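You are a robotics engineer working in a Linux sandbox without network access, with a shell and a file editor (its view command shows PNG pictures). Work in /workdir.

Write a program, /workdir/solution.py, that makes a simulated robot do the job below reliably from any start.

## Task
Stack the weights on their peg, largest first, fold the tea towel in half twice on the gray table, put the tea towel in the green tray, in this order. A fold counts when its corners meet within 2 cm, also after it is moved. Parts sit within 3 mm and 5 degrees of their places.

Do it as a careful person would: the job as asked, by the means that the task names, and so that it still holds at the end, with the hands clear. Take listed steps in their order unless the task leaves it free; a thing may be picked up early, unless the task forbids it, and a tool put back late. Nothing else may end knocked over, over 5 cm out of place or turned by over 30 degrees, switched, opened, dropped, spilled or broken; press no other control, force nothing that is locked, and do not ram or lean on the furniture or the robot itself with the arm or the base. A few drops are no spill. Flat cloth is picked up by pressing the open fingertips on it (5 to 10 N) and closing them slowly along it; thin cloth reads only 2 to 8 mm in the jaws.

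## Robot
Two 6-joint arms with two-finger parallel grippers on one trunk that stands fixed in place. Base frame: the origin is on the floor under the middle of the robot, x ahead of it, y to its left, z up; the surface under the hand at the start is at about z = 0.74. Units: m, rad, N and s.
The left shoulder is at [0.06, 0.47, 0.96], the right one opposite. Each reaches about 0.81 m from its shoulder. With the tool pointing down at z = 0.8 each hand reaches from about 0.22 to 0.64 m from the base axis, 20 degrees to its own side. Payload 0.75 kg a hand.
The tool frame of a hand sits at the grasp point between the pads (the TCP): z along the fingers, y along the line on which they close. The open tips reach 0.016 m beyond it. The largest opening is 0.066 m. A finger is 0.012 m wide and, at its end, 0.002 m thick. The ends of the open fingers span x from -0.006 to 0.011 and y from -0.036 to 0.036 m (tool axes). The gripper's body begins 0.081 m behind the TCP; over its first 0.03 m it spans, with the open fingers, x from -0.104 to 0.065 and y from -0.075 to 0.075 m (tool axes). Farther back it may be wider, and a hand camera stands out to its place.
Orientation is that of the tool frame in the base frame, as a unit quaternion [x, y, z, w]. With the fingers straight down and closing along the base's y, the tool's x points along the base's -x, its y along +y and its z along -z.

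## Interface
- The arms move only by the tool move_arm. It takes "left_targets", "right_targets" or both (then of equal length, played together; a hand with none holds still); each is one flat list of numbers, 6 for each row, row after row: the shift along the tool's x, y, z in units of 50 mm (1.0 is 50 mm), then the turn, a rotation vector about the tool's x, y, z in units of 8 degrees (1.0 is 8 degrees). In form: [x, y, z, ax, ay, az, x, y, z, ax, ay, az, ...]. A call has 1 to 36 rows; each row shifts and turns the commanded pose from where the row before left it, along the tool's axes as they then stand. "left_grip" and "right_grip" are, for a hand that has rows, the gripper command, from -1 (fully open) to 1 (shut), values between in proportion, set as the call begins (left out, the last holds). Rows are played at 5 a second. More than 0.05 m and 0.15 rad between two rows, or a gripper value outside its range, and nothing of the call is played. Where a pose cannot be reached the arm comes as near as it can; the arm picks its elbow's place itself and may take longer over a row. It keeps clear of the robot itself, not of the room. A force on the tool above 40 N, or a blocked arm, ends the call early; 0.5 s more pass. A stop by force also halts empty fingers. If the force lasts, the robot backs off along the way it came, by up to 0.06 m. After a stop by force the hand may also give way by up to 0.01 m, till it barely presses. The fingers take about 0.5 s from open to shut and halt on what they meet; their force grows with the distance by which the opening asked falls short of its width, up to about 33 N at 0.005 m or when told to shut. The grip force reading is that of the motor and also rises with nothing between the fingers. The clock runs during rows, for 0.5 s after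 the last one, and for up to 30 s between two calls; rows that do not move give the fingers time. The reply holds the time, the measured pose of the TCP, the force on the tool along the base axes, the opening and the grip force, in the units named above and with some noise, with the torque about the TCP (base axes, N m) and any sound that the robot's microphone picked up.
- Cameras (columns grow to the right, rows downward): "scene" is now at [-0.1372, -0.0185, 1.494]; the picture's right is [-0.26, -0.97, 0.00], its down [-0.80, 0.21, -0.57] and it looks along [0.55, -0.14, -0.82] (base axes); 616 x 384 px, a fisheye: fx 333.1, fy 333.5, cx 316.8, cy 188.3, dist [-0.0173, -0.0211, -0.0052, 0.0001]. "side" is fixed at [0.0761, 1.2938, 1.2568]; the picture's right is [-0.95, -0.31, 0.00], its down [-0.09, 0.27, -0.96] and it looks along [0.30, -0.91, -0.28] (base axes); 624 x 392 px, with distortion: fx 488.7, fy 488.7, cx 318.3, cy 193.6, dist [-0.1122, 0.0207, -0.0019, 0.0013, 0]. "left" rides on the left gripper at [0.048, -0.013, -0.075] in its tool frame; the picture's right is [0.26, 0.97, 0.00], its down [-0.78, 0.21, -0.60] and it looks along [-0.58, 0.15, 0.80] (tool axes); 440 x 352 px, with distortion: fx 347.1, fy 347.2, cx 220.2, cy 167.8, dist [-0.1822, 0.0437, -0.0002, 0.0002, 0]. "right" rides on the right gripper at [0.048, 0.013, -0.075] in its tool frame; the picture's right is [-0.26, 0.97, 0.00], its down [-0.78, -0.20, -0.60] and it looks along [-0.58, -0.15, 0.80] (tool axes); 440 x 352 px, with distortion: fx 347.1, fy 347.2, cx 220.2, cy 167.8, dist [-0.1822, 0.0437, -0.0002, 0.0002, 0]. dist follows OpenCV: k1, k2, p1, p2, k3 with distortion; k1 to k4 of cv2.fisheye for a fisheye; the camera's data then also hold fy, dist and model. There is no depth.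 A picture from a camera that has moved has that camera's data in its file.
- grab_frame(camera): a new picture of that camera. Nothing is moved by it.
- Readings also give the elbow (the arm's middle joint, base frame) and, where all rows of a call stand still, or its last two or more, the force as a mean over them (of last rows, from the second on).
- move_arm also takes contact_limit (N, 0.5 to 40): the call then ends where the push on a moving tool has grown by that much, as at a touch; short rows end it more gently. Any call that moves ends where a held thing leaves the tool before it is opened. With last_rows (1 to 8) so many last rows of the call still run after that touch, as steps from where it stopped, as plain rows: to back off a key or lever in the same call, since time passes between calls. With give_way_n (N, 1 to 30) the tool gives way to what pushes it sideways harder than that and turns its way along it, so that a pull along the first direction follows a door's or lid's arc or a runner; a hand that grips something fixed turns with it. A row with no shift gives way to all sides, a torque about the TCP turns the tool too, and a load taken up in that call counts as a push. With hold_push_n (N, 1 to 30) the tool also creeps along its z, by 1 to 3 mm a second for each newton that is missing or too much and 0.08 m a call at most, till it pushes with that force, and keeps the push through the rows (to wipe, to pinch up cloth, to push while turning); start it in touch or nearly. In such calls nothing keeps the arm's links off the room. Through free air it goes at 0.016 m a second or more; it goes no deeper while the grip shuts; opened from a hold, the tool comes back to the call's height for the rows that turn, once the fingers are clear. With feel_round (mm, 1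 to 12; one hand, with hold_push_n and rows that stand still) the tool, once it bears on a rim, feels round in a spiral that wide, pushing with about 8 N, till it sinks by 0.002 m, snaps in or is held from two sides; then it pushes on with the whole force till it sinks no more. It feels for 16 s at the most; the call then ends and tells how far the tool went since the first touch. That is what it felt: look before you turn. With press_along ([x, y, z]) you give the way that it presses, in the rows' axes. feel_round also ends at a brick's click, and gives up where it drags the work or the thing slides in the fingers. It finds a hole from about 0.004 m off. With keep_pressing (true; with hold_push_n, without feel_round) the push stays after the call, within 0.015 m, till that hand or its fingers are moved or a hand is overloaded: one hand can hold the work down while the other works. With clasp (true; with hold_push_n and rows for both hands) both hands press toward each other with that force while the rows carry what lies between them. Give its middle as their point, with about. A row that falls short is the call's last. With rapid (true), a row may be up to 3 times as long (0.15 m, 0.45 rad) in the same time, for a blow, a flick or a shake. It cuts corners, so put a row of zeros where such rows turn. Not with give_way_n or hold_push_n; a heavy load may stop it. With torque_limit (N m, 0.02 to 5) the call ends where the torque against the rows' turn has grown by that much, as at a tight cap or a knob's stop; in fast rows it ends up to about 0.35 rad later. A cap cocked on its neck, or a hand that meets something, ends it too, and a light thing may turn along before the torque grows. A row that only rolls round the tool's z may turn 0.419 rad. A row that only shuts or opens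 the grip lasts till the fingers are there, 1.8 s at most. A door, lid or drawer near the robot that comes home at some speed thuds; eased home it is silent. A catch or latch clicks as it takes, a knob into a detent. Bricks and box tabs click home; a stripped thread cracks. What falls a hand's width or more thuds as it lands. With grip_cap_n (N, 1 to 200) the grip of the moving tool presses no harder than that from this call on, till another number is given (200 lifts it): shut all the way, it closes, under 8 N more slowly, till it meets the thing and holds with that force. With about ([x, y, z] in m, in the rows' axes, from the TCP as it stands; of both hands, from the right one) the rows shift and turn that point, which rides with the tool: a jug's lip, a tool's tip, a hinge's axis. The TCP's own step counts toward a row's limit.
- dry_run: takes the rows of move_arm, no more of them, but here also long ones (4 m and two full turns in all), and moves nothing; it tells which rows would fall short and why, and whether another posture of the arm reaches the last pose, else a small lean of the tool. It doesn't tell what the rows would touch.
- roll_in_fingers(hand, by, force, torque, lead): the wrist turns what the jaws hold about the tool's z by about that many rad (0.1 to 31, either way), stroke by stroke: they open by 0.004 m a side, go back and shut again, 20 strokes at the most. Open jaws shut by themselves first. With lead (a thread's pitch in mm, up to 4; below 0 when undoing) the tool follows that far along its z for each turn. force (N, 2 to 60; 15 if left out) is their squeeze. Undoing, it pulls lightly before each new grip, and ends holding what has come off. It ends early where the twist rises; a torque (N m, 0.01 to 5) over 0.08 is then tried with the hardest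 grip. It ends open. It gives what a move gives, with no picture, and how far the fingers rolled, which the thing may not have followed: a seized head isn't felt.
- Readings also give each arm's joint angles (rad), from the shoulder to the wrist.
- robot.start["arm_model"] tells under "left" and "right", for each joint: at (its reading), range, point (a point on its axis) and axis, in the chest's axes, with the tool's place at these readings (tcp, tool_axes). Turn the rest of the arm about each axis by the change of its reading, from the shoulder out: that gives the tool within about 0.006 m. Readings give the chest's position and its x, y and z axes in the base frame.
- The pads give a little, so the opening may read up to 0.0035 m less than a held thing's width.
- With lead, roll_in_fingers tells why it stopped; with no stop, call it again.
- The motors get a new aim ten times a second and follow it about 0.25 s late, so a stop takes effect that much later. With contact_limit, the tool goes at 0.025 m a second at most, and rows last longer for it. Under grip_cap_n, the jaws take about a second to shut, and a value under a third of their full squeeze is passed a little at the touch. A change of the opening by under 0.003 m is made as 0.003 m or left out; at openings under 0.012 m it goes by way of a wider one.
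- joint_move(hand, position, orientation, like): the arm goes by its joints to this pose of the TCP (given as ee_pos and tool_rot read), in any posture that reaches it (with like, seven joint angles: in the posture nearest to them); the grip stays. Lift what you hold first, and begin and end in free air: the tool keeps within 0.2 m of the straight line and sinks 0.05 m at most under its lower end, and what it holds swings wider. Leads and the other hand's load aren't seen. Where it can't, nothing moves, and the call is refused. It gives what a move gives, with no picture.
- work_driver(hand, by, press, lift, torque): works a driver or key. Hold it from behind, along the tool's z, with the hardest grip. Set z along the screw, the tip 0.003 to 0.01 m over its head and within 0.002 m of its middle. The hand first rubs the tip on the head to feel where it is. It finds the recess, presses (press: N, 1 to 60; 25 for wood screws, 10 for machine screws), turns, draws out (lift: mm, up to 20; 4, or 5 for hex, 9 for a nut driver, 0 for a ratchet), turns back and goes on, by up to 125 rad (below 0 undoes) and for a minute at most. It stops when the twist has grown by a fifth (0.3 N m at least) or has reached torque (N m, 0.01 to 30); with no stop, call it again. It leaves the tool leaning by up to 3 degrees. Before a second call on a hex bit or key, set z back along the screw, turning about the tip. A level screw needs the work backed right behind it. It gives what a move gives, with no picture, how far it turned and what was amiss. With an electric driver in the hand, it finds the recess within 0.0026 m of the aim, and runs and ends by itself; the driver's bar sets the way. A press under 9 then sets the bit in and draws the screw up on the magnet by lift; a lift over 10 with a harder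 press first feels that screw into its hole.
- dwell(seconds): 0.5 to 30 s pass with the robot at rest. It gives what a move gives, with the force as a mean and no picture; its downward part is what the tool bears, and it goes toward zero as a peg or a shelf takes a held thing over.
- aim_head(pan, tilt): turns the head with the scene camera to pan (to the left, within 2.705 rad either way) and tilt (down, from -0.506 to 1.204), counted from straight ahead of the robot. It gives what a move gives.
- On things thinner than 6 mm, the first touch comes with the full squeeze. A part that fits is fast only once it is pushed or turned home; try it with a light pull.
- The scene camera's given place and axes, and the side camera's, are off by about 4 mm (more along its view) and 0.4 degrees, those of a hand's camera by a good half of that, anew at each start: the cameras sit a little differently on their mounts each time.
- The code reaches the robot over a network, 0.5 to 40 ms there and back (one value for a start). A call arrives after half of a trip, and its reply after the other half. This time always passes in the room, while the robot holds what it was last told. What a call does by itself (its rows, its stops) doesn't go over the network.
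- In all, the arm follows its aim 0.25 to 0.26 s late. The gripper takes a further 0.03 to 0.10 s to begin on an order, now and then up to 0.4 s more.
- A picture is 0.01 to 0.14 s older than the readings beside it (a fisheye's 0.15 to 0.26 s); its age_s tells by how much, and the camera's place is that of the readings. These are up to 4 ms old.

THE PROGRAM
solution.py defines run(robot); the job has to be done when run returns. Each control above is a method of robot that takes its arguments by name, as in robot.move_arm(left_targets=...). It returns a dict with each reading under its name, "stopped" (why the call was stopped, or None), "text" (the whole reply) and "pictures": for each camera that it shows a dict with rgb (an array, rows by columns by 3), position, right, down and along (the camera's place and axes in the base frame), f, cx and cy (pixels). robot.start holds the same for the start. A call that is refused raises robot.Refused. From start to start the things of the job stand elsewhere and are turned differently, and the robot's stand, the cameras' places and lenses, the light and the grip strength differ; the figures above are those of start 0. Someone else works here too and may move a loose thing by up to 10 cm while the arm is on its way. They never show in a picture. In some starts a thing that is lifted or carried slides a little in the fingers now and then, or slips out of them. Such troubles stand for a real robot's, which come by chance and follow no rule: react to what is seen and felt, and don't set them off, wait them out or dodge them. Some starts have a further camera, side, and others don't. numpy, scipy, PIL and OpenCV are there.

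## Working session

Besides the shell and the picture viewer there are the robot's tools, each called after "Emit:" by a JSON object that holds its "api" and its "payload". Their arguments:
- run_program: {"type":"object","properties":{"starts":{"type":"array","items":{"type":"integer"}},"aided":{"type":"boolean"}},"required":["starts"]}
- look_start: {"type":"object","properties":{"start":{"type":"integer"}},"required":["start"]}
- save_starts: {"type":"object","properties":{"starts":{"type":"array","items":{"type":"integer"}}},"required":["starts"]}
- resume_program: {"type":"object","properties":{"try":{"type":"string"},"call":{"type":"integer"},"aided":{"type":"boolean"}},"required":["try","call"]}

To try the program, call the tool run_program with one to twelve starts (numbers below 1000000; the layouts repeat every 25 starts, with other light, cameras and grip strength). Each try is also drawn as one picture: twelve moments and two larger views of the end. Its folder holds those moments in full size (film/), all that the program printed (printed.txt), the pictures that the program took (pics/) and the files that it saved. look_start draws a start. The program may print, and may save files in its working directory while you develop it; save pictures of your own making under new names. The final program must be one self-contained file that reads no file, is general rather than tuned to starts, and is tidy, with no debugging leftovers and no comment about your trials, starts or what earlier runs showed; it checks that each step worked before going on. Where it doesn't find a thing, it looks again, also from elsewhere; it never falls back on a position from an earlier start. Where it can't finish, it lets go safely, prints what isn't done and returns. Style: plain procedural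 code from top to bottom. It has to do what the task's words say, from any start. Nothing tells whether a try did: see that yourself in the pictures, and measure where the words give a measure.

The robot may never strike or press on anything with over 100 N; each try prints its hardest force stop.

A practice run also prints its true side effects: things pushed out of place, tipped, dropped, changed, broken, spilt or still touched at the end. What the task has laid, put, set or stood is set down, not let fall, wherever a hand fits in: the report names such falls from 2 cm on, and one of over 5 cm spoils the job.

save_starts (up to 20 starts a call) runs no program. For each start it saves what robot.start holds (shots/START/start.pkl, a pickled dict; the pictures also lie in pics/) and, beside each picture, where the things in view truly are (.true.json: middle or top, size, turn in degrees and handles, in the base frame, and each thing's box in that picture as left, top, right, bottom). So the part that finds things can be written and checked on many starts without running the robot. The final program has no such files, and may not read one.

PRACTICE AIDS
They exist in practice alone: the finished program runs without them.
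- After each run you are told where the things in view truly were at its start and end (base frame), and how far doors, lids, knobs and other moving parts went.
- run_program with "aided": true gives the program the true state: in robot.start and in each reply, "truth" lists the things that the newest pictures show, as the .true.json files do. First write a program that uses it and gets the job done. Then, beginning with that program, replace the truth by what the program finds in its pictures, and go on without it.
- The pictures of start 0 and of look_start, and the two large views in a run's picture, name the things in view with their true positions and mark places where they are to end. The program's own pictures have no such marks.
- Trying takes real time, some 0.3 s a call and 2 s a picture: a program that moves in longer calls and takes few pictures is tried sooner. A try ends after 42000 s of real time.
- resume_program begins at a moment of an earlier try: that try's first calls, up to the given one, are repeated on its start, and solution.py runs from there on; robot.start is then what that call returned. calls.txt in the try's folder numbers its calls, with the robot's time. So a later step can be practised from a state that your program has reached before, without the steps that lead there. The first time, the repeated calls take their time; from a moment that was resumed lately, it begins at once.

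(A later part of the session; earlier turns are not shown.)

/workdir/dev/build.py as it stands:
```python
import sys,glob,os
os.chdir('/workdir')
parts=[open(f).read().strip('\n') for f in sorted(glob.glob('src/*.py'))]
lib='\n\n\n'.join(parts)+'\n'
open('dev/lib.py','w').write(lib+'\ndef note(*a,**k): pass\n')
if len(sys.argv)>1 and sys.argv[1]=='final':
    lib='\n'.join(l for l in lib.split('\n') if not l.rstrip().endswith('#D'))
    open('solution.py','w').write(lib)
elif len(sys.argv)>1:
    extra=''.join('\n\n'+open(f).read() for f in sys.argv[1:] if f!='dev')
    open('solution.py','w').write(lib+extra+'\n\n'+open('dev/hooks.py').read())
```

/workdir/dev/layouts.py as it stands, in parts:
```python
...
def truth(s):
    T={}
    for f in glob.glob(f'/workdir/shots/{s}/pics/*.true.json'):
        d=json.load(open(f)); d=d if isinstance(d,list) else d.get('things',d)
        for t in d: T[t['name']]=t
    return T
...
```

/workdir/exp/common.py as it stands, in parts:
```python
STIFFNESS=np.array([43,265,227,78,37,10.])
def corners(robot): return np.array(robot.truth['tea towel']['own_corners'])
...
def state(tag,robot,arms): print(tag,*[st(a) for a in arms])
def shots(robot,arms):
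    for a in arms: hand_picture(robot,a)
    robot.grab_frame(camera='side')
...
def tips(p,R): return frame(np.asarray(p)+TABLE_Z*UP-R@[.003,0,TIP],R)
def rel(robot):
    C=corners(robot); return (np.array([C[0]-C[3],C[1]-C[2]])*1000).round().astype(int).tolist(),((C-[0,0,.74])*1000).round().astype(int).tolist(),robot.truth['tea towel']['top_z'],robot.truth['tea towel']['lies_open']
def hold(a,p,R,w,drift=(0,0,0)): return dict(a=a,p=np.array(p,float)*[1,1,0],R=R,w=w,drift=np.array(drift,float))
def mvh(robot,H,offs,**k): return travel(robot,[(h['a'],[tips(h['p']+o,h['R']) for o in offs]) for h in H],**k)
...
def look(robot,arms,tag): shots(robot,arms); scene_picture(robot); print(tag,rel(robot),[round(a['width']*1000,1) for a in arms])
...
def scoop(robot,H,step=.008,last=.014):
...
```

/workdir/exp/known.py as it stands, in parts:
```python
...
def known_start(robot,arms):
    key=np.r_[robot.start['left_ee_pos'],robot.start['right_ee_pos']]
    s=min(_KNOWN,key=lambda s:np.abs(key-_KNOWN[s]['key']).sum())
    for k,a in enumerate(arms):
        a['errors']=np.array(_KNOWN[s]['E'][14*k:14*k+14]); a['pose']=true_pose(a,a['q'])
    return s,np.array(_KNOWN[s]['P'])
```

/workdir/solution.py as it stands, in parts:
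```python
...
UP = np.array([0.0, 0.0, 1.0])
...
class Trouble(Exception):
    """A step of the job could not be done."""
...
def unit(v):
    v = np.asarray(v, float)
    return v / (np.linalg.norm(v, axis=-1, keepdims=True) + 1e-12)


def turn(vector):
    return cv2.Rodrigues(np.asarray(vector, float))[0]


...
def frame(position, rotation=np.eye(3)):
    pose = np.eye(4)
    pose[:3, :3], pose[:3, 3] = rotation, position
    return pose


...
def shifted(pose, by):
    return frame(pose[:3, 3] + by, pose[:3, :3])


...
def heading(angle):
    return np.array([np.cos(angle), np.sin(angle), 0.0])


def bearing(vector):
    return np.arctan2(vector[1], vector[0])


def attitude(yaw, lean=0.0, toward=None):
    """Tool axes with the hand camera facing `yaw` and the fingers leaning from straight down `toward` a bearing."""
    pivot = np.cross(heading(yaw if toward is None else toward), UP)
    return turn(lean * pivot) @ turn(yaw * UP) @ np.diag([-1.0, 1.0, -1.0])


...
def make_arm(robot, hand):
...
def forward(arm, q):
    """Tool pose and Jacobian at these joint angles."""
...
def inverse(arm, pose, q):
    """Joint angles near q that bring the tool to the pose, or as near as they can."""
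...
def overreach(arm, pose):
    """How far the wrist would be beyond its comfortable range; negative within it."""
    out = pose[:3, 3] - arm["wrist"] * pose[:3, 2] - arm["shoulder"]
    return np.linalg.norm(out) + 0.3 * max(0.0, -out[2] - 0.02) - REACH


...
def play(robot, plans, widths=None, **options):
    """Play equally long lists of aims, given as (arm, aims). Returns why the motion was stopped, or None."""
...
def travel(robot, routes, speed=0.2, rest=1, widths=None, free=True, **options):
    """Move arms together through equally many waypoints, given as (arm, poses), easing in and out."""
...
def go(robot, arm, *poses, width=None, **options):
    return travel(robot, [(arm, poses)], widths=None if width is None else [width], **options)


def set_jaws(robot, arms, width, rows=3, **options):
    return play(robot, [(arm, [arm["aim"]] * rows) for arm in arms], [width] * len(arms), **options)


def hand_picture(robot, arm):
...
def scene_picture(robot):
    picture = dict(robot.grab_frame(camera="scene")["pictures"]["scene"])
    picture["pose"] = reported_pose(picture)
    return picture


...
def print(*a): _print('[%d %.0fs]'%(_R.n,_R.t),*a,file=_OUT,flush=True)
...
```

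```bash
cd /workdir
cat >> exp/common.py <<'E'
def touch(robot,H,push,h0=.005):
    mvh(robot,H,[UP*h0],speed=.08)
    for k in range(5):
        plans=[]
        for h in H:
            a=h['a']; lack=push-(a['force'][2] if k else 2)
            if abs(lack)>2.5:
                q=inverse(a,a['aim'],a['q']); d=forward(a,a['q'])[1][:3].T@(-lack*UP)/STIFFNESS
                plans.append((a,[forward(a,q+d*f)[0] for f in(.35,.7,1)]))
        if not plans: break
        play(robot,plans)
    state('press%d'%k,robot,[h['a'] for h in H])
def reachable(a,p,R,margin=.004,piv=None):
    if piv is None: piv=np.cross(heading(bearing(np.asarray(p)-a['shoulder'])),UP)
    else: piv=piv*np.sign(piv@np.cross(np.asarray(p)-a['shoulder'],UP))
    for lean in np.arange(0,1.0,.02):
        pose=tips(p,turn(piv*lean)@R)
        if overreach(a,pose)<-margin: break
    return pose
def mvp(robot,H,ways,piv=None,**k):
    return travel(robot,[(h['a'],[reachable(h['a'],*w[i],piv=piv) for w in ways]) for i,h in enumerate(H)],**k)
def squeeze(robot,arms,ws):
    a0=[a['aim'] for a in arms]
    for w in ws:
        for _ in range(2):
            if not play(robot,[(a,[p]) for a,p in zip(arms,a0)],[w]*len(arms),grip_cap_n=200): break
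def spread(robot):
    C=corners(robot); return 'SPREAD %.1f'%(1000*np.linalg.norm(C[:,None]-C,axis=2).max()),np.round(1000*(C-C[3])).astype(int).tolist()
def fold1(robot,arms,yleft,xn=.305):
    Z=np.array([1,1,0.]); C0=corners(robot)
    for w,ws in((.052,(.047,.042)),(.042,(.034,.026,.019,.013,0))):
        C=corners(robot)
        H=[hold(arms[0],(C[0]+C[3])/2-[0,.032,0],attitude(-np.pi/2),w),hold(arms[1],(C[1]+C[2])/2+[0,.032,0],attitude(np.pi/2),w)]
        mvh(robot,H,[UP*.04],widths=[w,w]); touch(robot,H,13); squeeze(robot,arms,ws)
        if ws[-1]: mvh(robot,H,[UP*.05],speed=.1)
        for a in arms: hand_picture(robot,a)
        print('moved',np.round(1000*(corners(robot)-C0)[:,0]),[a['width'] for a in arms])
    if min(a['width'] for a in arms)<.001: raise Trouble('missed')
    mvh(robot,H,[[0,0,.20]],speed=.1)
    dy=yleft-C[[0,3],1].mean()
    for h in H: h['p'][0]=xn-.035; h['p'][1]+=dy
    mvh(robot,H,[[.01,0,.20]],speed=.12,rest=3); scene_picture(robot); print('hang',rel(robot)[0])
    tr=robot.truth['linen tray']; ya=np.radians(tr['yaw']); off=(H[1]['p']+[.21,0,0]-np.array(tr['top']))*Z
    over=abs(off@heading(ya))<.15 and abs(off@heading(ya+np.pi/2))<.13
    mvp(robot,H,[[(h['p']+[o,0,max(z,.04 if over and k else 0)],h['R']) for k,h in enumerate(H)] for o,z in((.015,.16),(.045,.135),(.16,.025),(.18,.008))],speed=.1)
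    set_jaws(robot,arms,.03,rows=1); mvp(robot,H,[[(h['p']+[.18,0,.07],h['R']) for h in H],[(h['p']+[.05,0,.1],h['R']) for h in H]],speed=.15); look(robot,arms,'fold1')
E
cat > exp/cloth9.py <<'E'
def run(robot):
    arms=[make_arm(robot,h) for h in('left','right')]; L,Rr=arms
    s,SP=known_start(robot,arms)
    robot.aim_head(pan=0.0,tilt=0.88)
    Z=np.array([1,1,0.]); cy=corners(robot)[:,1].mean()
    fold1(robot,arms,min(.075,cy+.19))
    C=corners(robot)*Z; a=unit(C[1]+C[2]-C[0]-C[3]); b=np.cross(UP,a)
    f=.034; side=.022; E=C[[0,3]].mean(0); w=f+.012+abs((C[0]-C[3])@a)/2; wide=.153
    H=[hold(Rr,E+b*side+a*(f-w/2),attitude(bearing(b),.6),w,a),hold(L,E+b*(wide-side)+a*(f-w/2),attitude(bearing(b),0),w,a)]
    mvp(robot,H,[[(np.array([.33,-.15,.1]),H[0]['R']),(H[1]['p']+[0,.06,.08],H[1]['R'])],[(h['p']+UP*.04,h['R']) for h in H]],piv=b,widths=[w,w])
    touch(robot,H,11); shots(robot,arms); scoop(robot,H); look(robot,arms,'shut')
    if min(x['width'] for x in arms)<.0006: return
    yT=min(-.04,cy-.0)
    def at(y,z): return [(np.array([h['p'][0],y,z]),h['R']) for h in H]
    y0=H[0]['p'][1]
    mvp(robot,H,[at(y0,.03),at(y0+.02,.12),at(yT+.19,.245)],piv=b,speed=.1); look(robot,arms,'up')
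    def way(back,z):
        T=(corners(robot)*Z)[[1,2]].mean(0)
        return [(T+b*v-a*(f+back)+UP*z,h['R']) for h,v in zip(H,(side,wide-side))]
    top=.221-f; low=.011
    mvp(robot,H,[way(top,top+.008),way(top*.6,top*.6+.022),way(.03,.05)],piv=b,speed=.1); look(robot,arms,'near')
    mvp(robot,H,[way(.008,.024),way(0,low)],piv=b,speed=.06); state('down',robot,arms); ws=[way(-f-.016,low),way(-f-.02,.06)]; look(robot,arms,'down')
    set_jaws(robot,arms,.02,rows=1); mvp(robot,H,ws,piv=b,speed=.06)
    travel(robot,[(L,[shifted(L['pose'],[0,.1,.06]),frame([.35,.35,.95],attitude(-1.2,.6))]),(Rr,[shifted(Rr['pose'],[0,-.03,.02]),tips([.36,yT,.08],attitude(0))])])
    look(robot,arms,'fold2'); print(*spread(robot))
    mode={0:1,10:2,9:3,13:1,2:2,7:3,24:2,5:1}[s]
    C=corners(robot)*Z; E=C.mean(0); tr=robot.truth['linen tray']; u=heading(np.radians(tr['yaw'])); u*=-np.sign(u[1]); M=np.array(tr['top'])*Z; Rt=attitude(bearing(u)+np.pi/2)
    w=.056; f=.036
    if mode==3:
        H=[hold(Rr,E+b*.078-a*.07,attitude(0),.066)]; mvh(robot,H,[UP*.04],widths=[.066]); touch(robot,H,6,.008)
        play(robot,[(Rr,[shifted(Rr['aim'],a*.015*k) for k in range(1,12)])]); state('drag',robot,[Rr]); go(robot,Rr,shifted(Rr['pose'],UP*.05)); look(robot,arms,'dragged'); print(*spread(robot))
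        E=(corners(robot)*Z).mean(0); H=[hold(Rr,E+b*.078-a*(.215-f+w/2),attitude(0,.15),w,a)]
    else: H=[hold(Rr,E+b*.07-a*(f-w/2),attitude(0),w,-a)]
    mvh(robot,H,[UP*.05],widths=[w]); touch(robot,H,11,.008); hand_picture(robot,Rr); scoop(robot,H); look(robot,arms,'shut')
    p=H[0]['p']; R0=H[0]['R']
    def one(ps,**k): mvp(robot,H,[[x] for x in ps],speed=.1,**k)
    if mode==2:
        one([(p+UP*.03,R0),(p+a*.04+UP*.055,R0),(M-u*.16+UP*.06,Rt)]); look(robot,arms,'up')
        one([(M-u*.02+UP*.07,Rt)]); look(robot,arms,'half')
        one([(M+u*.075+UP*.06,Rt),(M+u*.08+UP*.018,Rt)]); sw=u
    else:
        sw=u if mode==1 else -u
        one([(p+UP*.03,R0),(p+(a if mode==3 else -a)*.1+UP*.15,R0),(p+(a if mode==3 else -a)*.1+UP*.24,R0)]); look(robot,arms,'up')
        one([(M-sw*.125+UP*.24,Rt)],rest=3); one([(M-sw*.12+UP*.2,Rt),(M-sw*.03+UP*.12,Rt)]); look(robot,arms,'half')
        one([(M+sw*.06+UP*.04,Rt),(M+sw*.075+UP*.018,Rt)])
    set_jaws(robot,[Rr],.024,rows=1); one([(M+sw*.105+UP*.018,Rt),(M+sw*.11+UP*.08,Rt),(M+UP*.15-[.05,0,0],Rt)]); look(robot,arms,'tray'); print(*spread(robot))
E
python3 dev/build.py exp/known.py exp/common.py exp/cloth9.py && python3 -c "import ast;ast.parse(open('solution.py').read())"
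```

```text
(no output)
```

Emit:
{"api": "run_program", "payload": {"starts": [0,10,9,13,2,7,24,5], "aided": true}}

```text
start 0: the program ran to its end; ended at 108 s after 107 calls; force stops 0; side effects: none; picture: runs/016_start0/film.png
truly, at the start (base frame, m): peg stand middle [0.592, 0.283, 0.795], turned -162.0 degrees; blue pattern weight middle [0.38, 0.424, 0.756], turned 70.0 degrees; orange pattern weight middle [0.428, 0.293, 0.756], turned 91.0 degrees; purple pattern weight middle [0.285, 0.287, 0.754], turned -162.0 degrees; yellow pattern weight middle [0.531, 0.411, 0.756], turned -64.0 degrees; red pattern weight middle [0.619, 0.416, 0.747], turned -62.0 degrees; tea towel middle [0.482, -0.017, 0.741], its own corners [[0.321, 0.213, 0.741], [0.322, -0.23, 0.741], [0.637, -0.24, 0.742], [0.637, 0.203, 0.741]], 100% lying open; gray table top [0.632, -0.18, 0.74], turned 90.0 degrees; linen tray top [0.487, -0.432, 0.744], turned -101.0 degrees; weights board middle [0.442, 0.338, 0.744], turned 91.0 degrees
truly, at the end (base frame, m): peg stand middle [0.592, 0.283, 0.795], turned -162.0 degrees; blue pattern weight middle [0.38, 0.424, 0.756], turned 70.0 degrees; orange pattern weight middle [0.428, 0.293, 0.756], turned 91.0 degrees; purple pattern weight middle [0.285, 0.287, 0.754], turned -162.0 degrees; yellow pattern weight middle [0.531, 0.411, 0.756], turned -64.0 degrees; red pattern weight middle [0.619, 0.416, 0.747], turned -62.0 degrees; tea towel middle [0.46, -0.325, 0.755], its own corners [[0.481, -0.453, 0.745], [0.382, -0.142, 0.741], [0.407, -0.156, 0.741], [0.552, -0.398, 0.745]], 38% lying open; gray table top [0.632, -0.18, 0.74], turned 90.0 degrees; linen tray top [0.487, -0.432,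 0.744], turned -101.0 degrees; green tray middle [0.487, -0.432, 0.755], turned -101.0 degrees; weights board middle [0.442, 0.338, 0.744], turned 91.0 degrees

start 10: the program ran to its end; ended at 103 s after 106 calls; force stops 0; side effects: none; picture: runs/016_start10/film.png
truly, at the start (base frame, m): peg stand middle [0.617, 0.24, 0.792], turned -57.0 degrees; blue pattern weight middle [0.453, 0.34, 0.756], turned 21.0 degrees; orange pattern weight middle [0.442, 0.24, 0.754], turned 91.0 degrees; purple pattern weight middle [0.294, 0.302, 0.754], turned 67.0 degrees; yellow pattern weight middle [0.615, 0.379, 0.752], turned -8.0 degrees; red pattern weight middle [0.538, 0.448, 0.753], turned -175.0 degrees; tea towel middle [0.471, -0.003, 0.741], its own corners [[0.309, 0.227, 0.741], [0.311, -0.217, 0.741], [0.627, -0.226, 0.742], [0.625, 0.217, 0.741]], 100% lying open; gray table top [0.632, -0.18, 0.74], turned 90.0 degrees; linen tray top [0.613, -0.431, 0.744], turned -102.0 degrees
truly, at the end (base frame, m): peg stand middle [0.615, 0.238, 0.792], turned -58.0 degrees; blue pattern weight middle [0.453, 0.34, 0.756], turned 21.0 degrees; orange pattern weight middle [0.442, 0.24, 0.754], turned 91.0 degrees; purple pattern weight middle [0.294, 0.302, 0.754], turned 67.0 degrees; yellow pattern weight middle [0.615, 0.379, 0.752], turned -8.0 degrees; red pattern weight middle [0.538, 0.448, 0.753], turned -175.0 degrees; tea towel middle [0.587, -0.323, 0.754], its own corners [[0.555, -0.399, 0.745], [0.532, -0.124, 0.748], [0.53, -0.119, 0.743], [0.709, -0.43, 0.745]], 37% lying open; gray table top [0.632, -0.18, 0.74], turned 90.0 degrees; linen tray top [0.613, -0.431, 0.744], turned -102.0 degrees; green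 tray middle [0.613, -0.431, 0.755], turned -102.0 degrees; weights board middle [0.451, 0.343, 0.744], turned 92.0 degrees

start 9: the program ran to its end; ended at 114 s after 116 calls; force stops 0; side effects: none; picture: runs/016_start9/film.png
truly, at the start (base frame, m): peg stand middle [0.317, 0.406, 0.795], turned -172.0 degrees; blue pattern weight middle [0.456, 0.31, 0.756], turned -177.0 degrees; orange pattern weight middle [0.614, 0.393, 0.753], turned 12.0 degrees; purple pattern weight middle [0.338, 0.278, 0.756], turned -174.0 degrees; yellow pattern weight middle [0.613, 0.316, 0.753], turned -90.0 degrees; red pattern weight middle [0.427, 0.252, 0.756], turned -97.0 degrees; tea towel middle [0.479, -0.013, 0.741], its own corners [[0.314, 0.214, 0.741], [0.323, -0.229, 0.741], [0.638, -0.233, 0.742], [0.63, 0.209, 0.741]], 100% lying open; gray table top [0.632, -0.18, 0.74], turned 90.0 degrees; linen tray top [0.591, -0.407, 0.744], turned -66.0 degrees; weights board middle [0.452, 0.345, 0.744], turned 90.0 degrees
truly, at the end (base frame, m): peg stand middle [0.317, 0.406, 0.795], turned -172.0 degrees; blue pattern weight middle [0.456, 0.31, 0.756], turned -177.0 degrees; orange pattern weight middle [0.614, 0.393, 0.753], turned 12.0 degrees; purple pattern weight middle [0.338, 0.278, 0.756], turned -174.0 degrees; yellow pattern weight middle [0.613, 0.316, 0.753], turned -90.0 degrees; red pattern weight middle [0.427, 0.252, 0.756], turned -97.0 degrees; tea towel middle [0.404, -0.196, 0.746], its own corners [[0.312, -0.295, 0.758], [0.308, -0.306, 0.741], [0.323, -0.322, 0.741], [0.509, -0.133, 0.751]], 28% lying open; gray table top [0.632, -0.18, 0.74], turned 90.0 degrees; linen tray top [0.591, -0.407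, 0.744], turned -66.0 degrees; green tray middle [0.591, -0.407, 0.755], turned -66.0 degrees; weights board middle [0.452, 0.345, 0.744], turned 90.0 degrees

start 13: the program ran to its end; ended at 66 s after 56 calls; force stops 0; side effects: tea towel is still touched; picture: runs/016_start13/film.png
truly, at the start (base frame, m): peg stand middle [0.38, 0.297, 0.795], turned -177.0 degrees; blue pattern weight middle [0.484, 0.282, 0.756], turned -167.0 degrees; orange pattern weight middle [0.391, 0.135, 0.755], turned 71.0 degrees; purple pattern weight middle [0.299, 0.328, 0.756], turned 85.0 degrees; yellow pattern weight middle [0.292, 0.262, 0.756], turned -17.0 degrees; red pattern weight middle [0.565, 0.159, 0.754], turned -138.0 degrees; tea towel middle [0.421, -0.103, 0.741], its own corners [[0.259, 0.127, 0.741], [0.262, -0.316, 0.741], [0.577, -0.326, 0.742], [0.575, 0.118, 0.741]], 100% lying open; gray table top [0.582, -0.28, 0.74], turned 90.0 degrees; linen tray top [0.484, -0.544, 0.744], turned -67.0 degrees; weights board middle [0.413, 0.234, 0.744], turned 87.0 degrees
truly, at the end (base frame, m): peg stand middle [0.38, 0.297, 0.795], turned -177.0 degrees; blue pattern weight middle [0.484, 0.282, 0.756], turned -167.0 degrees; orange pattern weight middle [0.391, 0.135, 0.755], turned 71.0 degrees; purple pattern weight middle [0.299, 0.328, 0.756], turned 85.0 degrees; yellow pattern weight middle [0.292, 0.262, 0.756], turned -17.0 degrees; red pattern weight middle [0.565, 0.159, 0.754], turned -138.0 degrees; tea towel middle [0.38, -0.144, 0.743], its own corners [[0.312, 0.047, 0.742], [0.304, -0.35, 0.742], [0.307, -0.364, 0.741], [0.328, 0.046, 0.746]], 49% lying open; gray table top [0.582, -0.28, 0.74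], turned 90.0 degrees; linen tray top [0.484, -0.544, 0.744], turned -67.0 degrees; weights board middle [0.413, 0.234, 0.744], turned 87.0 degrees

start 2: the program ran to its end; ended at 107 s after 106 calls; force stops 0; side effects: none; picture: runs/016_start2/film.png
truly, at the start (base frame, m): peg stand middle [0.672, 0.369, 0.793], turned 82.0 degrees; blue pattern weight middle [0.34, 0.391, 0.753], turned 134.0 degrees; orange pattern weight middle [0.497, 0.255, 0.756], turned -150.0 degrees; purple pattern weight middle [0.423, 0.314, 0.756], turned -87.0 degrees; yellow pattern weight middle [0.49, 0.383, 0.756], turned 88.0 degrees; red pattern weight middle [0.546, 0.4, 0.756], turned 56.0 degrees; tea towel middle [0.557, -0.019, 0.741], its own corners [[0.396, 0.211, 0.741], [0.397, -0.232, 0.741], [0.712, -0.242, 0.742], [0.712, 0.201, 0.741]], 100% lying open; gray table top [0.682, -0.18, 0.74], turned 90.0 degrees; linen tray top [0.644, -0.425, 0.744], turned -99.0 degrees; weights board middle [0.503, 0.338, 0.744], turned 88.0 degrees
truly, at the end (base frame, m): peg stand middle [0.672, 0.369, 0.793], turned 82.0 degrees; blue pattern weight middle [0.34, 0.391, 0.753], turned 134.0 degrees; orange pattern weight middle [0.497, 0.255, 0.756], turned -150.0 degrees; purple pattern weight middle [0.423, 0.314, 0.756], turned -87.0 degrees; yellow pattern weight middle [0.49, 0.383, 0.756], turned 88.0 degrees; red pattern weight middle [0.546, 0.4, 0.756], turned 56.0 degrees; tea towel middle [0.41, -0.041, 0.744], its own corners [[0.312, -0.144, 0.756], [0.306, -0.13, 0.742], [0.307, -0.143, 0.741], [0.507, -0.011, 0.755]], 29% lying open; gray table top [0.682, -0.18, 0.74], turned 90.0 degrees; linen tray top [0.644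, -0.425, 0.744], turned -99.0 degrees; green tray middle [0.644, -0.425, 0.755], turned -99.0 degrees; weights board middle [0.503, 0.338, 0.744], turned 88.0 degrees

start 7: the program ran to its end; ended at 123 s after 120 calls; force stops 2, the hardest at 44 N; side effects: none; picture: runs/016_start7/film.png
truly, at the start (base frame, m): peg stand middle [0.614, 0.397, 0.793], turned 98.0 degrees; blue pattern weight middle [0.425, 0.473, 0.756], turned -80.0 degrees; orange pattern weight middle [0.384, 0.398, 0.756], turned 10.0 degrees; purple pattern weight middle [0.352, 0.486, 0.756], turned -63.0 degrees; yellow pattern weight middle [0.485, 0.329, 0.752], turned 12.0 degrees; red pattern weight middle [0.546, 0.526, 0.756], turned 92.0 degrees; tea towel middle [0.471, 0.097, 0.741], its own corners [[0.309, 0.327, 0.741], [0.311, -0.116, 0.741], [0.627, -0.126, 0.742], [0.625, 0.318, 0.741]], 100% lying open; gray table top [0.632, -0.08, 0.74], turned 90.0 degrees; linen tray top [0.494, -0.308, 0.744], turned -109.0 degrees; weights board middle [0.446, 0.438, 0.744], turned 92.0 degrees
truly, at the end (base frame, m): peg stand middle [0.614, 0.397, 0.793], turned 99.0 degrees; blue pattern weight middle [0.425, 0.473, 0.756], turned -80.0 degrees; orange pattern weight middle [0.384, 0.398, 0.756], turned 10.0 degrees; purple pattern weight middle [0.352, 0.486, 0.756], turned -63.0 degrees; yellow pattern weight middle [0.483, 0.328, 0.752], turned 5.0 degrees; red pattern weight middle [0.546, 0.526, 0.756], turned 92.0 degrees; tea towel middle [0.478, -0.303, 0.764], its own corners [[0.399, -0.414, 0.771], [0.395, -0.377, 0.773], [0.398, -0.379, 0.771], [0.419, -0.361, 0.797]], 22% lying open; gray table top [0.632, -0.08, 0.74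], turned 90.0 degrees; linen tray top [0.524, -0.411, 0.744], turned -99.0 degrees; green tray middle [0.524, -0.411, 0.755], turned -99.0 degrees; weights board middle [0.446, 0.438, 0.744], turned 92.0 degrees

start 24: the program ran to its end; ended at 103 s after 103 calls; force stops 0; side effects: none; picture: runs/016_start24/film.png
truly, at the start (base frame, m): peg stand middle [0.591, 0.307, 0.795], turned 87.0 degrees; blue pattern weight middle [0.301, 0.292, 0.756], turned 16.0 degrees; orange pattern weight middle [0.465, 0.177, 0.756], turned 170.0 degrees; purple pattern weight middle [0.366, 0.218, 0.756], turned 107.0 degrees; yellow pattern weight middle [0.292, 0.181, 0.755], turned -12.0 degrees; red pattern weight middle [0.578, 0.192, 0.756], turned 101.0 degrees; tea towel middle [0.466, -0.12, 0.741], its own corners [[0.305, 0.11, 0.741], [0.306, -0.333, 0.741], [0.622, -0.343, 0.742], [0.62, 0.1, 0.741]], 100% lying open; gray table top [0.632, -0.28, 0.74], turned 90.0 degrees; linen tray top [0.553, -0.553, 0.744], turned -90.0 degrees; weights board middle [0.447, 0.244, 0.744], turned 89.0 degrees
truly, at the end (base frame, m): peg stand middle [0.591, 0.307, 0.795], turned 87.0 degrees; blue pattern weight middle [0.301, 0.292, 0.756], turned 16.0 degrees; orange pattern weight middle [0.465, 0.177, 0.756], turned 170.0 degrees; purple pattern weight middle [0.366, 0.218, 0.756], turned 107.0 degrees; yellow pattern weight middle [0.292, 0.181, 0.755], turned -12.0 degrees; red pattern weight middle [0.578, 0.192, 0.756], turned 101.0 degrees; tea towel middle [0.522, -0.466, 0.754], its own corners [[0.459, -0.58, 0.756], [0.466, -0.272, 0.76], [0.462, -0.254, 0.751], [0.617, -0.517, 0.756]], 36% lying open; gray table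 top [0.632, -0.28, 0.74], turned 90.0 degrees; linen tray top [0.553, -0.553, 0.744], turned -90.0 degrees; green tray middle [0.553, -0.553, 0.755], turned -90.0 degrees; weights board middle [0.447, 0.244, 0.744], turned 89.0 degrees

start 5: the program ran to its end; ended at 65 s after 54 calls; force stops 0; side effects: tea towel is still touched; picture: runs/016_start5/film.png
truly, at the start (base frame, m): peg stand middle [0.636, 0.272, 0.795], turned -80.0 degrees; blue pattern weight middle [0.335, 0.278, 0.753], turned -98.0 degrees; orange pattern weight middle [0.522, 0.19, 0.754], turned 65.0 degrees; purple pattern weight middle [0.47, 0.297, 0.756], turned 167.0 degrees; yellow pattern weight middle [0.568, 0.359, 0.756], turned -22.0 degrees; red pattern weight middle [0.376, 0.19, 0.752], turned -35.0 degrees; tea towel middle [0.521, -0.053, 0.741], its own corners [[0.359, 0.177, 0.741], [0.361, -0.267, 0.741], [0.677, -0.276, 0.742], [0.675, 0.167, 0.741]], 100% lying open; gray table top [0.682, -0.23, 0.74], turned 90.0 degrees; linen tray top [0.599, -0.489, 0.744], turned -84.0 degrees
truly, at the end (base frame, m): peg stand middle [0.636, 0.272, 0.795], turned -80.0 degrees; blue pattern weight middle [0.335, 0.278, 0.753], turned -98.0 degrees; orange pattern weight middle [0.522, 0.19, 0.754], turned 65.0 degrees; purple pattern weight middle [0.47, 0.297, 0.756], turned 167.0 degrees; yellow pattern weight middle [0.568, 0.359, 0.756], turned -22.0 degrees; red pattern weight middle [0.376, 0.19, 0.752], turned -35.0 degrees; tea towel middle [0.381, -0.147, 0.742], its own corners [[0.342, 0.088, 0.741], [0.316, -0.349, 0.743], [0.305, -0.372, 0.741], [0.296, 0.059, 0.742]], 53% lying open; gray table top [0.682, -0.23,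 0.74], turned 90.0 degrees; linen tray top [0.599, -0.489, 0.744], turned -84.0 degrees; weights board middle [0.502, 0.295, 0.744], turned 90.0 degrees; foam pad middle [0.677, 0.04, 0.433], turned -90.0 degrees; foam pad middle [0.677, 0.125, 0.433], turned -90.0 degrees
```

```bash
cd /workdir && for s in 0 10 9 13 2 7 24 5; do echo == $s; grep "moved\|fold1\|SPREAD\|call\|Error\|shut  " runs/016_start$s/out.txt | sed 's/, / /g; s/  */ /g' | cut -c1-130 ; done
```

```text
== 0
[10 12s] moved [ 4. 5. -6. -9.] [0.0422 0.0422]
[22 29s] moved [ 15. 19. -23. -25.] [0.003 0.0056]
[32 42s] fold1 ([[-32 17 0] [-40 9 0]] [[310 82 1] [318 -360 1] [358 -369 1] [342 65 1]] 0.778 0.49) [29.6 30.0]
[47 59s] shut r [342.9 48.4 4.6] t0.5,-33.2 w10.7 F[ 3.6 9.2 12.3] | l [459.6 50.1 4.6] t0.8,0.2 w7.4 F[-7. 8.7 14.5] |
[73 77s] SPREAD 262.0 [[-198 -167 15] [-201 -168 1] [-166 -184 0] [0 0 0]]
[85 90s] shut r [432.7 -86.4 4.1] t-0.8,0.7 w3.3 F[-2.8 -6.7 12. ] |
[107 108s] SPREAD 326.4 [[-71 -55 0] [-170 256 -4] [-145 242 -4] [0 0 0]]
== 10
[9 12s] moved [ 5. 6. -7. -8.] [0.0418 0.0418]
[20 27s] moved [ 18. 18. -22. -27.] [0.0094 0.0047]
[30 41s] fold1 ([[-18 8 0] [-4 7 1]] [[322 86 1] [314 -357 2] [318 -364 1] [340 78 1]] 0.757 0.52) [29.9 30.1]
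[45 57s] shut r [347.5 52.6 4.3] t0.4,-33.3 w2.2 F[ 3. 8.5 13.7] | l [463.2 50.8 1.7] t0.6,0.3 w5.4 F[-8. 8.5 11.2] |
[71 75s] SPREAD 279.1 [[-246 -123 20] [-244 -132 1] [-242 -139 0] [0 0 0]]
[85 89s] shut r [438.7 -82.3 4.5] t-0.8,0.2 w5.2 F[-4.4 -7.8 12.4] |
[106 103s] SPREAD 358.8 [[-154 31 0] [-177 306 3] [-179 311 -2] [0 0 0]]
== 9
[10 13s] moved [ 0. 3. -4. -6.] [0.0408 0.0406]
[21 27s] moved [ 14. 18. -20. -27.] [0.0048 0.0046]
[31 41s] fold1 ([[-3 15 0] [-7 12 1]] [[317 83 1] [311 -360 2] [318 -372 1] [320 68 1]] 0.787 0.52) [30.4 30.0]
[46 57s] shut r [334.3 51.2 6.3] t1.4,-32.7 w2.2 F[ 1.1 8. 11. ] | l [452.1 49.6 1.2] t1.1,0.5 w4.6 F[-4.2 8.1 14.9] |
[72 74s] SPREAD 269.1 [[-195 -166 4] [-199 -178 -13] [-186 -194 -13] [0 0 0]]
[81 83s] SPREAD 265.4 [[-197 -162 7] [-201 -173 -10] [-186 -189 -10] [0 0 0]]
[94 96s] shut r [438.6 -78.3 3.5] t0.4,-9.0 w0.0 F[ 8.4 11.5 12.4] |
[116 114s] SPREAD 265.4 [[-197 -162 7] [-201 -173 -10] [-186 -189 -10] [0 0 0]]
== 13
[13 17s] moved [ 6. 5. -6. -6.] [0.0426 0.0406]
[23 31s] moved [ 19. 18. -20. -22.] [0.0055 0.0029]
[33 45s] fold1 ([[-3 14 0] [-3 14 1]] [[311 82 1] [311 -361 2] [314 -375 1] [314 68 1]] 0.756 0.52) [30.2 30.4]
[48 63s] [call 48 stopped: stopped in row 1 (left hand): the held thing left the tool; the commanded pose is now the measured one]
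[52 66s] shut r [326.7 46.1 3.2] t-0.0,-32.8 w3.9 F[2.3 6.6 8.3] | l [446.9 49.8 3.6] t0.4,0.0 w0.0 F[-4.7 7.5 10.6] |
== 2
[11 15s] moved [ 4. -3. -6. -9.] [0.0432 0.0426]
[22 32s] moved [ 15. 7. -30. -26.] [0.0064 0.0045]
[32 46s] fold1 ([[-4 13 0] [-4 13 1]] [[314 84 1] [310 -359 2] [314 -372 1] [318 71 1]] 0.756 0.53) [30.1 30.1]
[47 62s] shut r [332.8 51. 3.3] t0.7,-33.0 w6.4 F[ 2.3 9.4 13.2] | l [449. 51. 2.8] t0.6,0.3 w6.1 F[-6.8 7.3 13.1] |
[73 80s] SPREAD 240.8 [[-191 -140 0] [-198 -126 -14] [-196 -139 -15] [0 0 0]]
[85 92s] shut r [430.9 -74.4 3. ] t-0.9,0.7 w0.0 F[-4.5 -8.1 9.3] |
[106 107s] SPREAD 240.0 [[-195 -133 1] [-201 -119 -13] [-200 -132 -14] [0 0 0]]
== 7
[10 14s] moved [ 3. 6. -6. -9.] [0.0425 0.0422]
[20 29s] moved [ 11. 17. -24. -29.] [0.0028 0.0062]
[30 44s] fold1 ([[-41 46 0] [-7 13 -2]] [[315 79 1] [313 -359 3] [320 -372 5] [356 33 1]] 0.781 0.49) [29.5 30.1]
[43 61s] [call 43 left hand out of reach approached as far as the arm can: row 1 (row 1: joint 2 at its end (1 is at the shoulder)
[44 61s] [call 44 left hand out of reach approached as far as the arm can: row 1 (row 1: joint 2 at its end (1 is at the shoulder)
[45 62s] [call 45 stopped: stopped in row 1 (right hand): the force on the tool passed its limit at 44 N (the readings are from af
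[45 62s] [call 45 left hand out of reach approached as far as the arm can: row 1 (row 1: joint 2 at its end (1 is at the shoulder)
[46 63s] [call 46 left hand out of reach approached as far as the arm can: row 1 (row 1: joint 2 at its end (1 is at the shoulder)
[49 64s] [call 49 left hand out of reach approached as far as the arm can: row 1 (row 1: joint 2 at its end (1 is at the shoulder)
[50 66s] [call 50 stopped: stopped in row 2 (right hand): the force on the tool passed its limit at 42 N (the readings are from af
[50 66s] [call 50 left hand out of reach approached as far as the arm can: row 1 (row 1: joint 2 at its end (1 is at the shoulder)
[50 66s] shut r [348.1 29.1 3.2] t0.5,-33.3 w9.6 F[-0.5 1.2 3. ] | l [462.8 26.8 2.8] t0.1,0.0 w3.7 F[ 3.4 -3.5 3.4] |
[76 84s] SPREAD 67.0 [[-17 -64 -10] [-3 -30 -19] [7 -44 -19] [0 0 0]]
[85 92s] SPREAD 70.6 [[-9 -69 -12] [-2 -33 -17] [11 -46 -17] [0 0 0]]
[98 105s] shut r [420.4 -96.2 5. ] t0.2,-9.0 w6.2 F[ 4.6 8.2 15.4] |
[120 122s] SPREAD 62.3 [[-20 -53 -26] [-24 -16 -24] [-21 -18 -26] [0 0 0]]
== 24
[9 13s] moved [ 5. 5. -7. -7.] [0.0425 0.043]
[20 29s] moved [ 17. 16. -24. -21.] [0.0027 0.0025]
[30 43s] fold1 ([[-2 13 0] [-2 14 1]] [[313 83 1] [308 -359 2] [310 -373 1] [315 70 1]] 0.755 0.53) [29.7 30.5]
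[44 58s] shut r [330.2 48.4 3.7] t0.3,-33.0 w5.0 F[ 2.3 8.2 12.6] | l [447.2 49.8 2.7] t0.9,0.5 w1.8 F[-6.2 7.7 13.6] |
[70 76s] SPREAD 268.0 [[-170 -189 2] [-173 -193 -12] [-171 -206 -13] [0 0 0]]
[82 89s] shut r [ 409.7 -137.9 1.3] t-1.2,0.8 w3.2 F[-3.1 -5.4 9. ] |
[103 103s] SPREAD 326.1 [[-158 -63 0] [-151 245 4] [-155 263 -5] [0 0 0]]
== 5
[11 16s] moved [ 5. 5. -7. -6.] [0.0418 0.0425]
[22 32s] moved [ 24. 22. -35. -16.] [0.0035 0.002]
[32 45s] fold1 ([[30 25 0] [11 23 2]] [[325 84 1] [315 -357 3] [304 -380 1] [295 59 1]] 0.757 0.56) [29.7 30.0]
[46 63s] [call 46 stopped: stopped in row 1 (left hand): the held thing left the tool; the commanded pose is now the measured one]
[50 65s] shut r [323.3 42.8 3.3] t0.3,-32.4 w0.0 F[3. 7.7 9.2] | l [439.2 38.8 3.7] t-0.6,0.8 w2.0 F[-4.5 5.5 1.9] |
```

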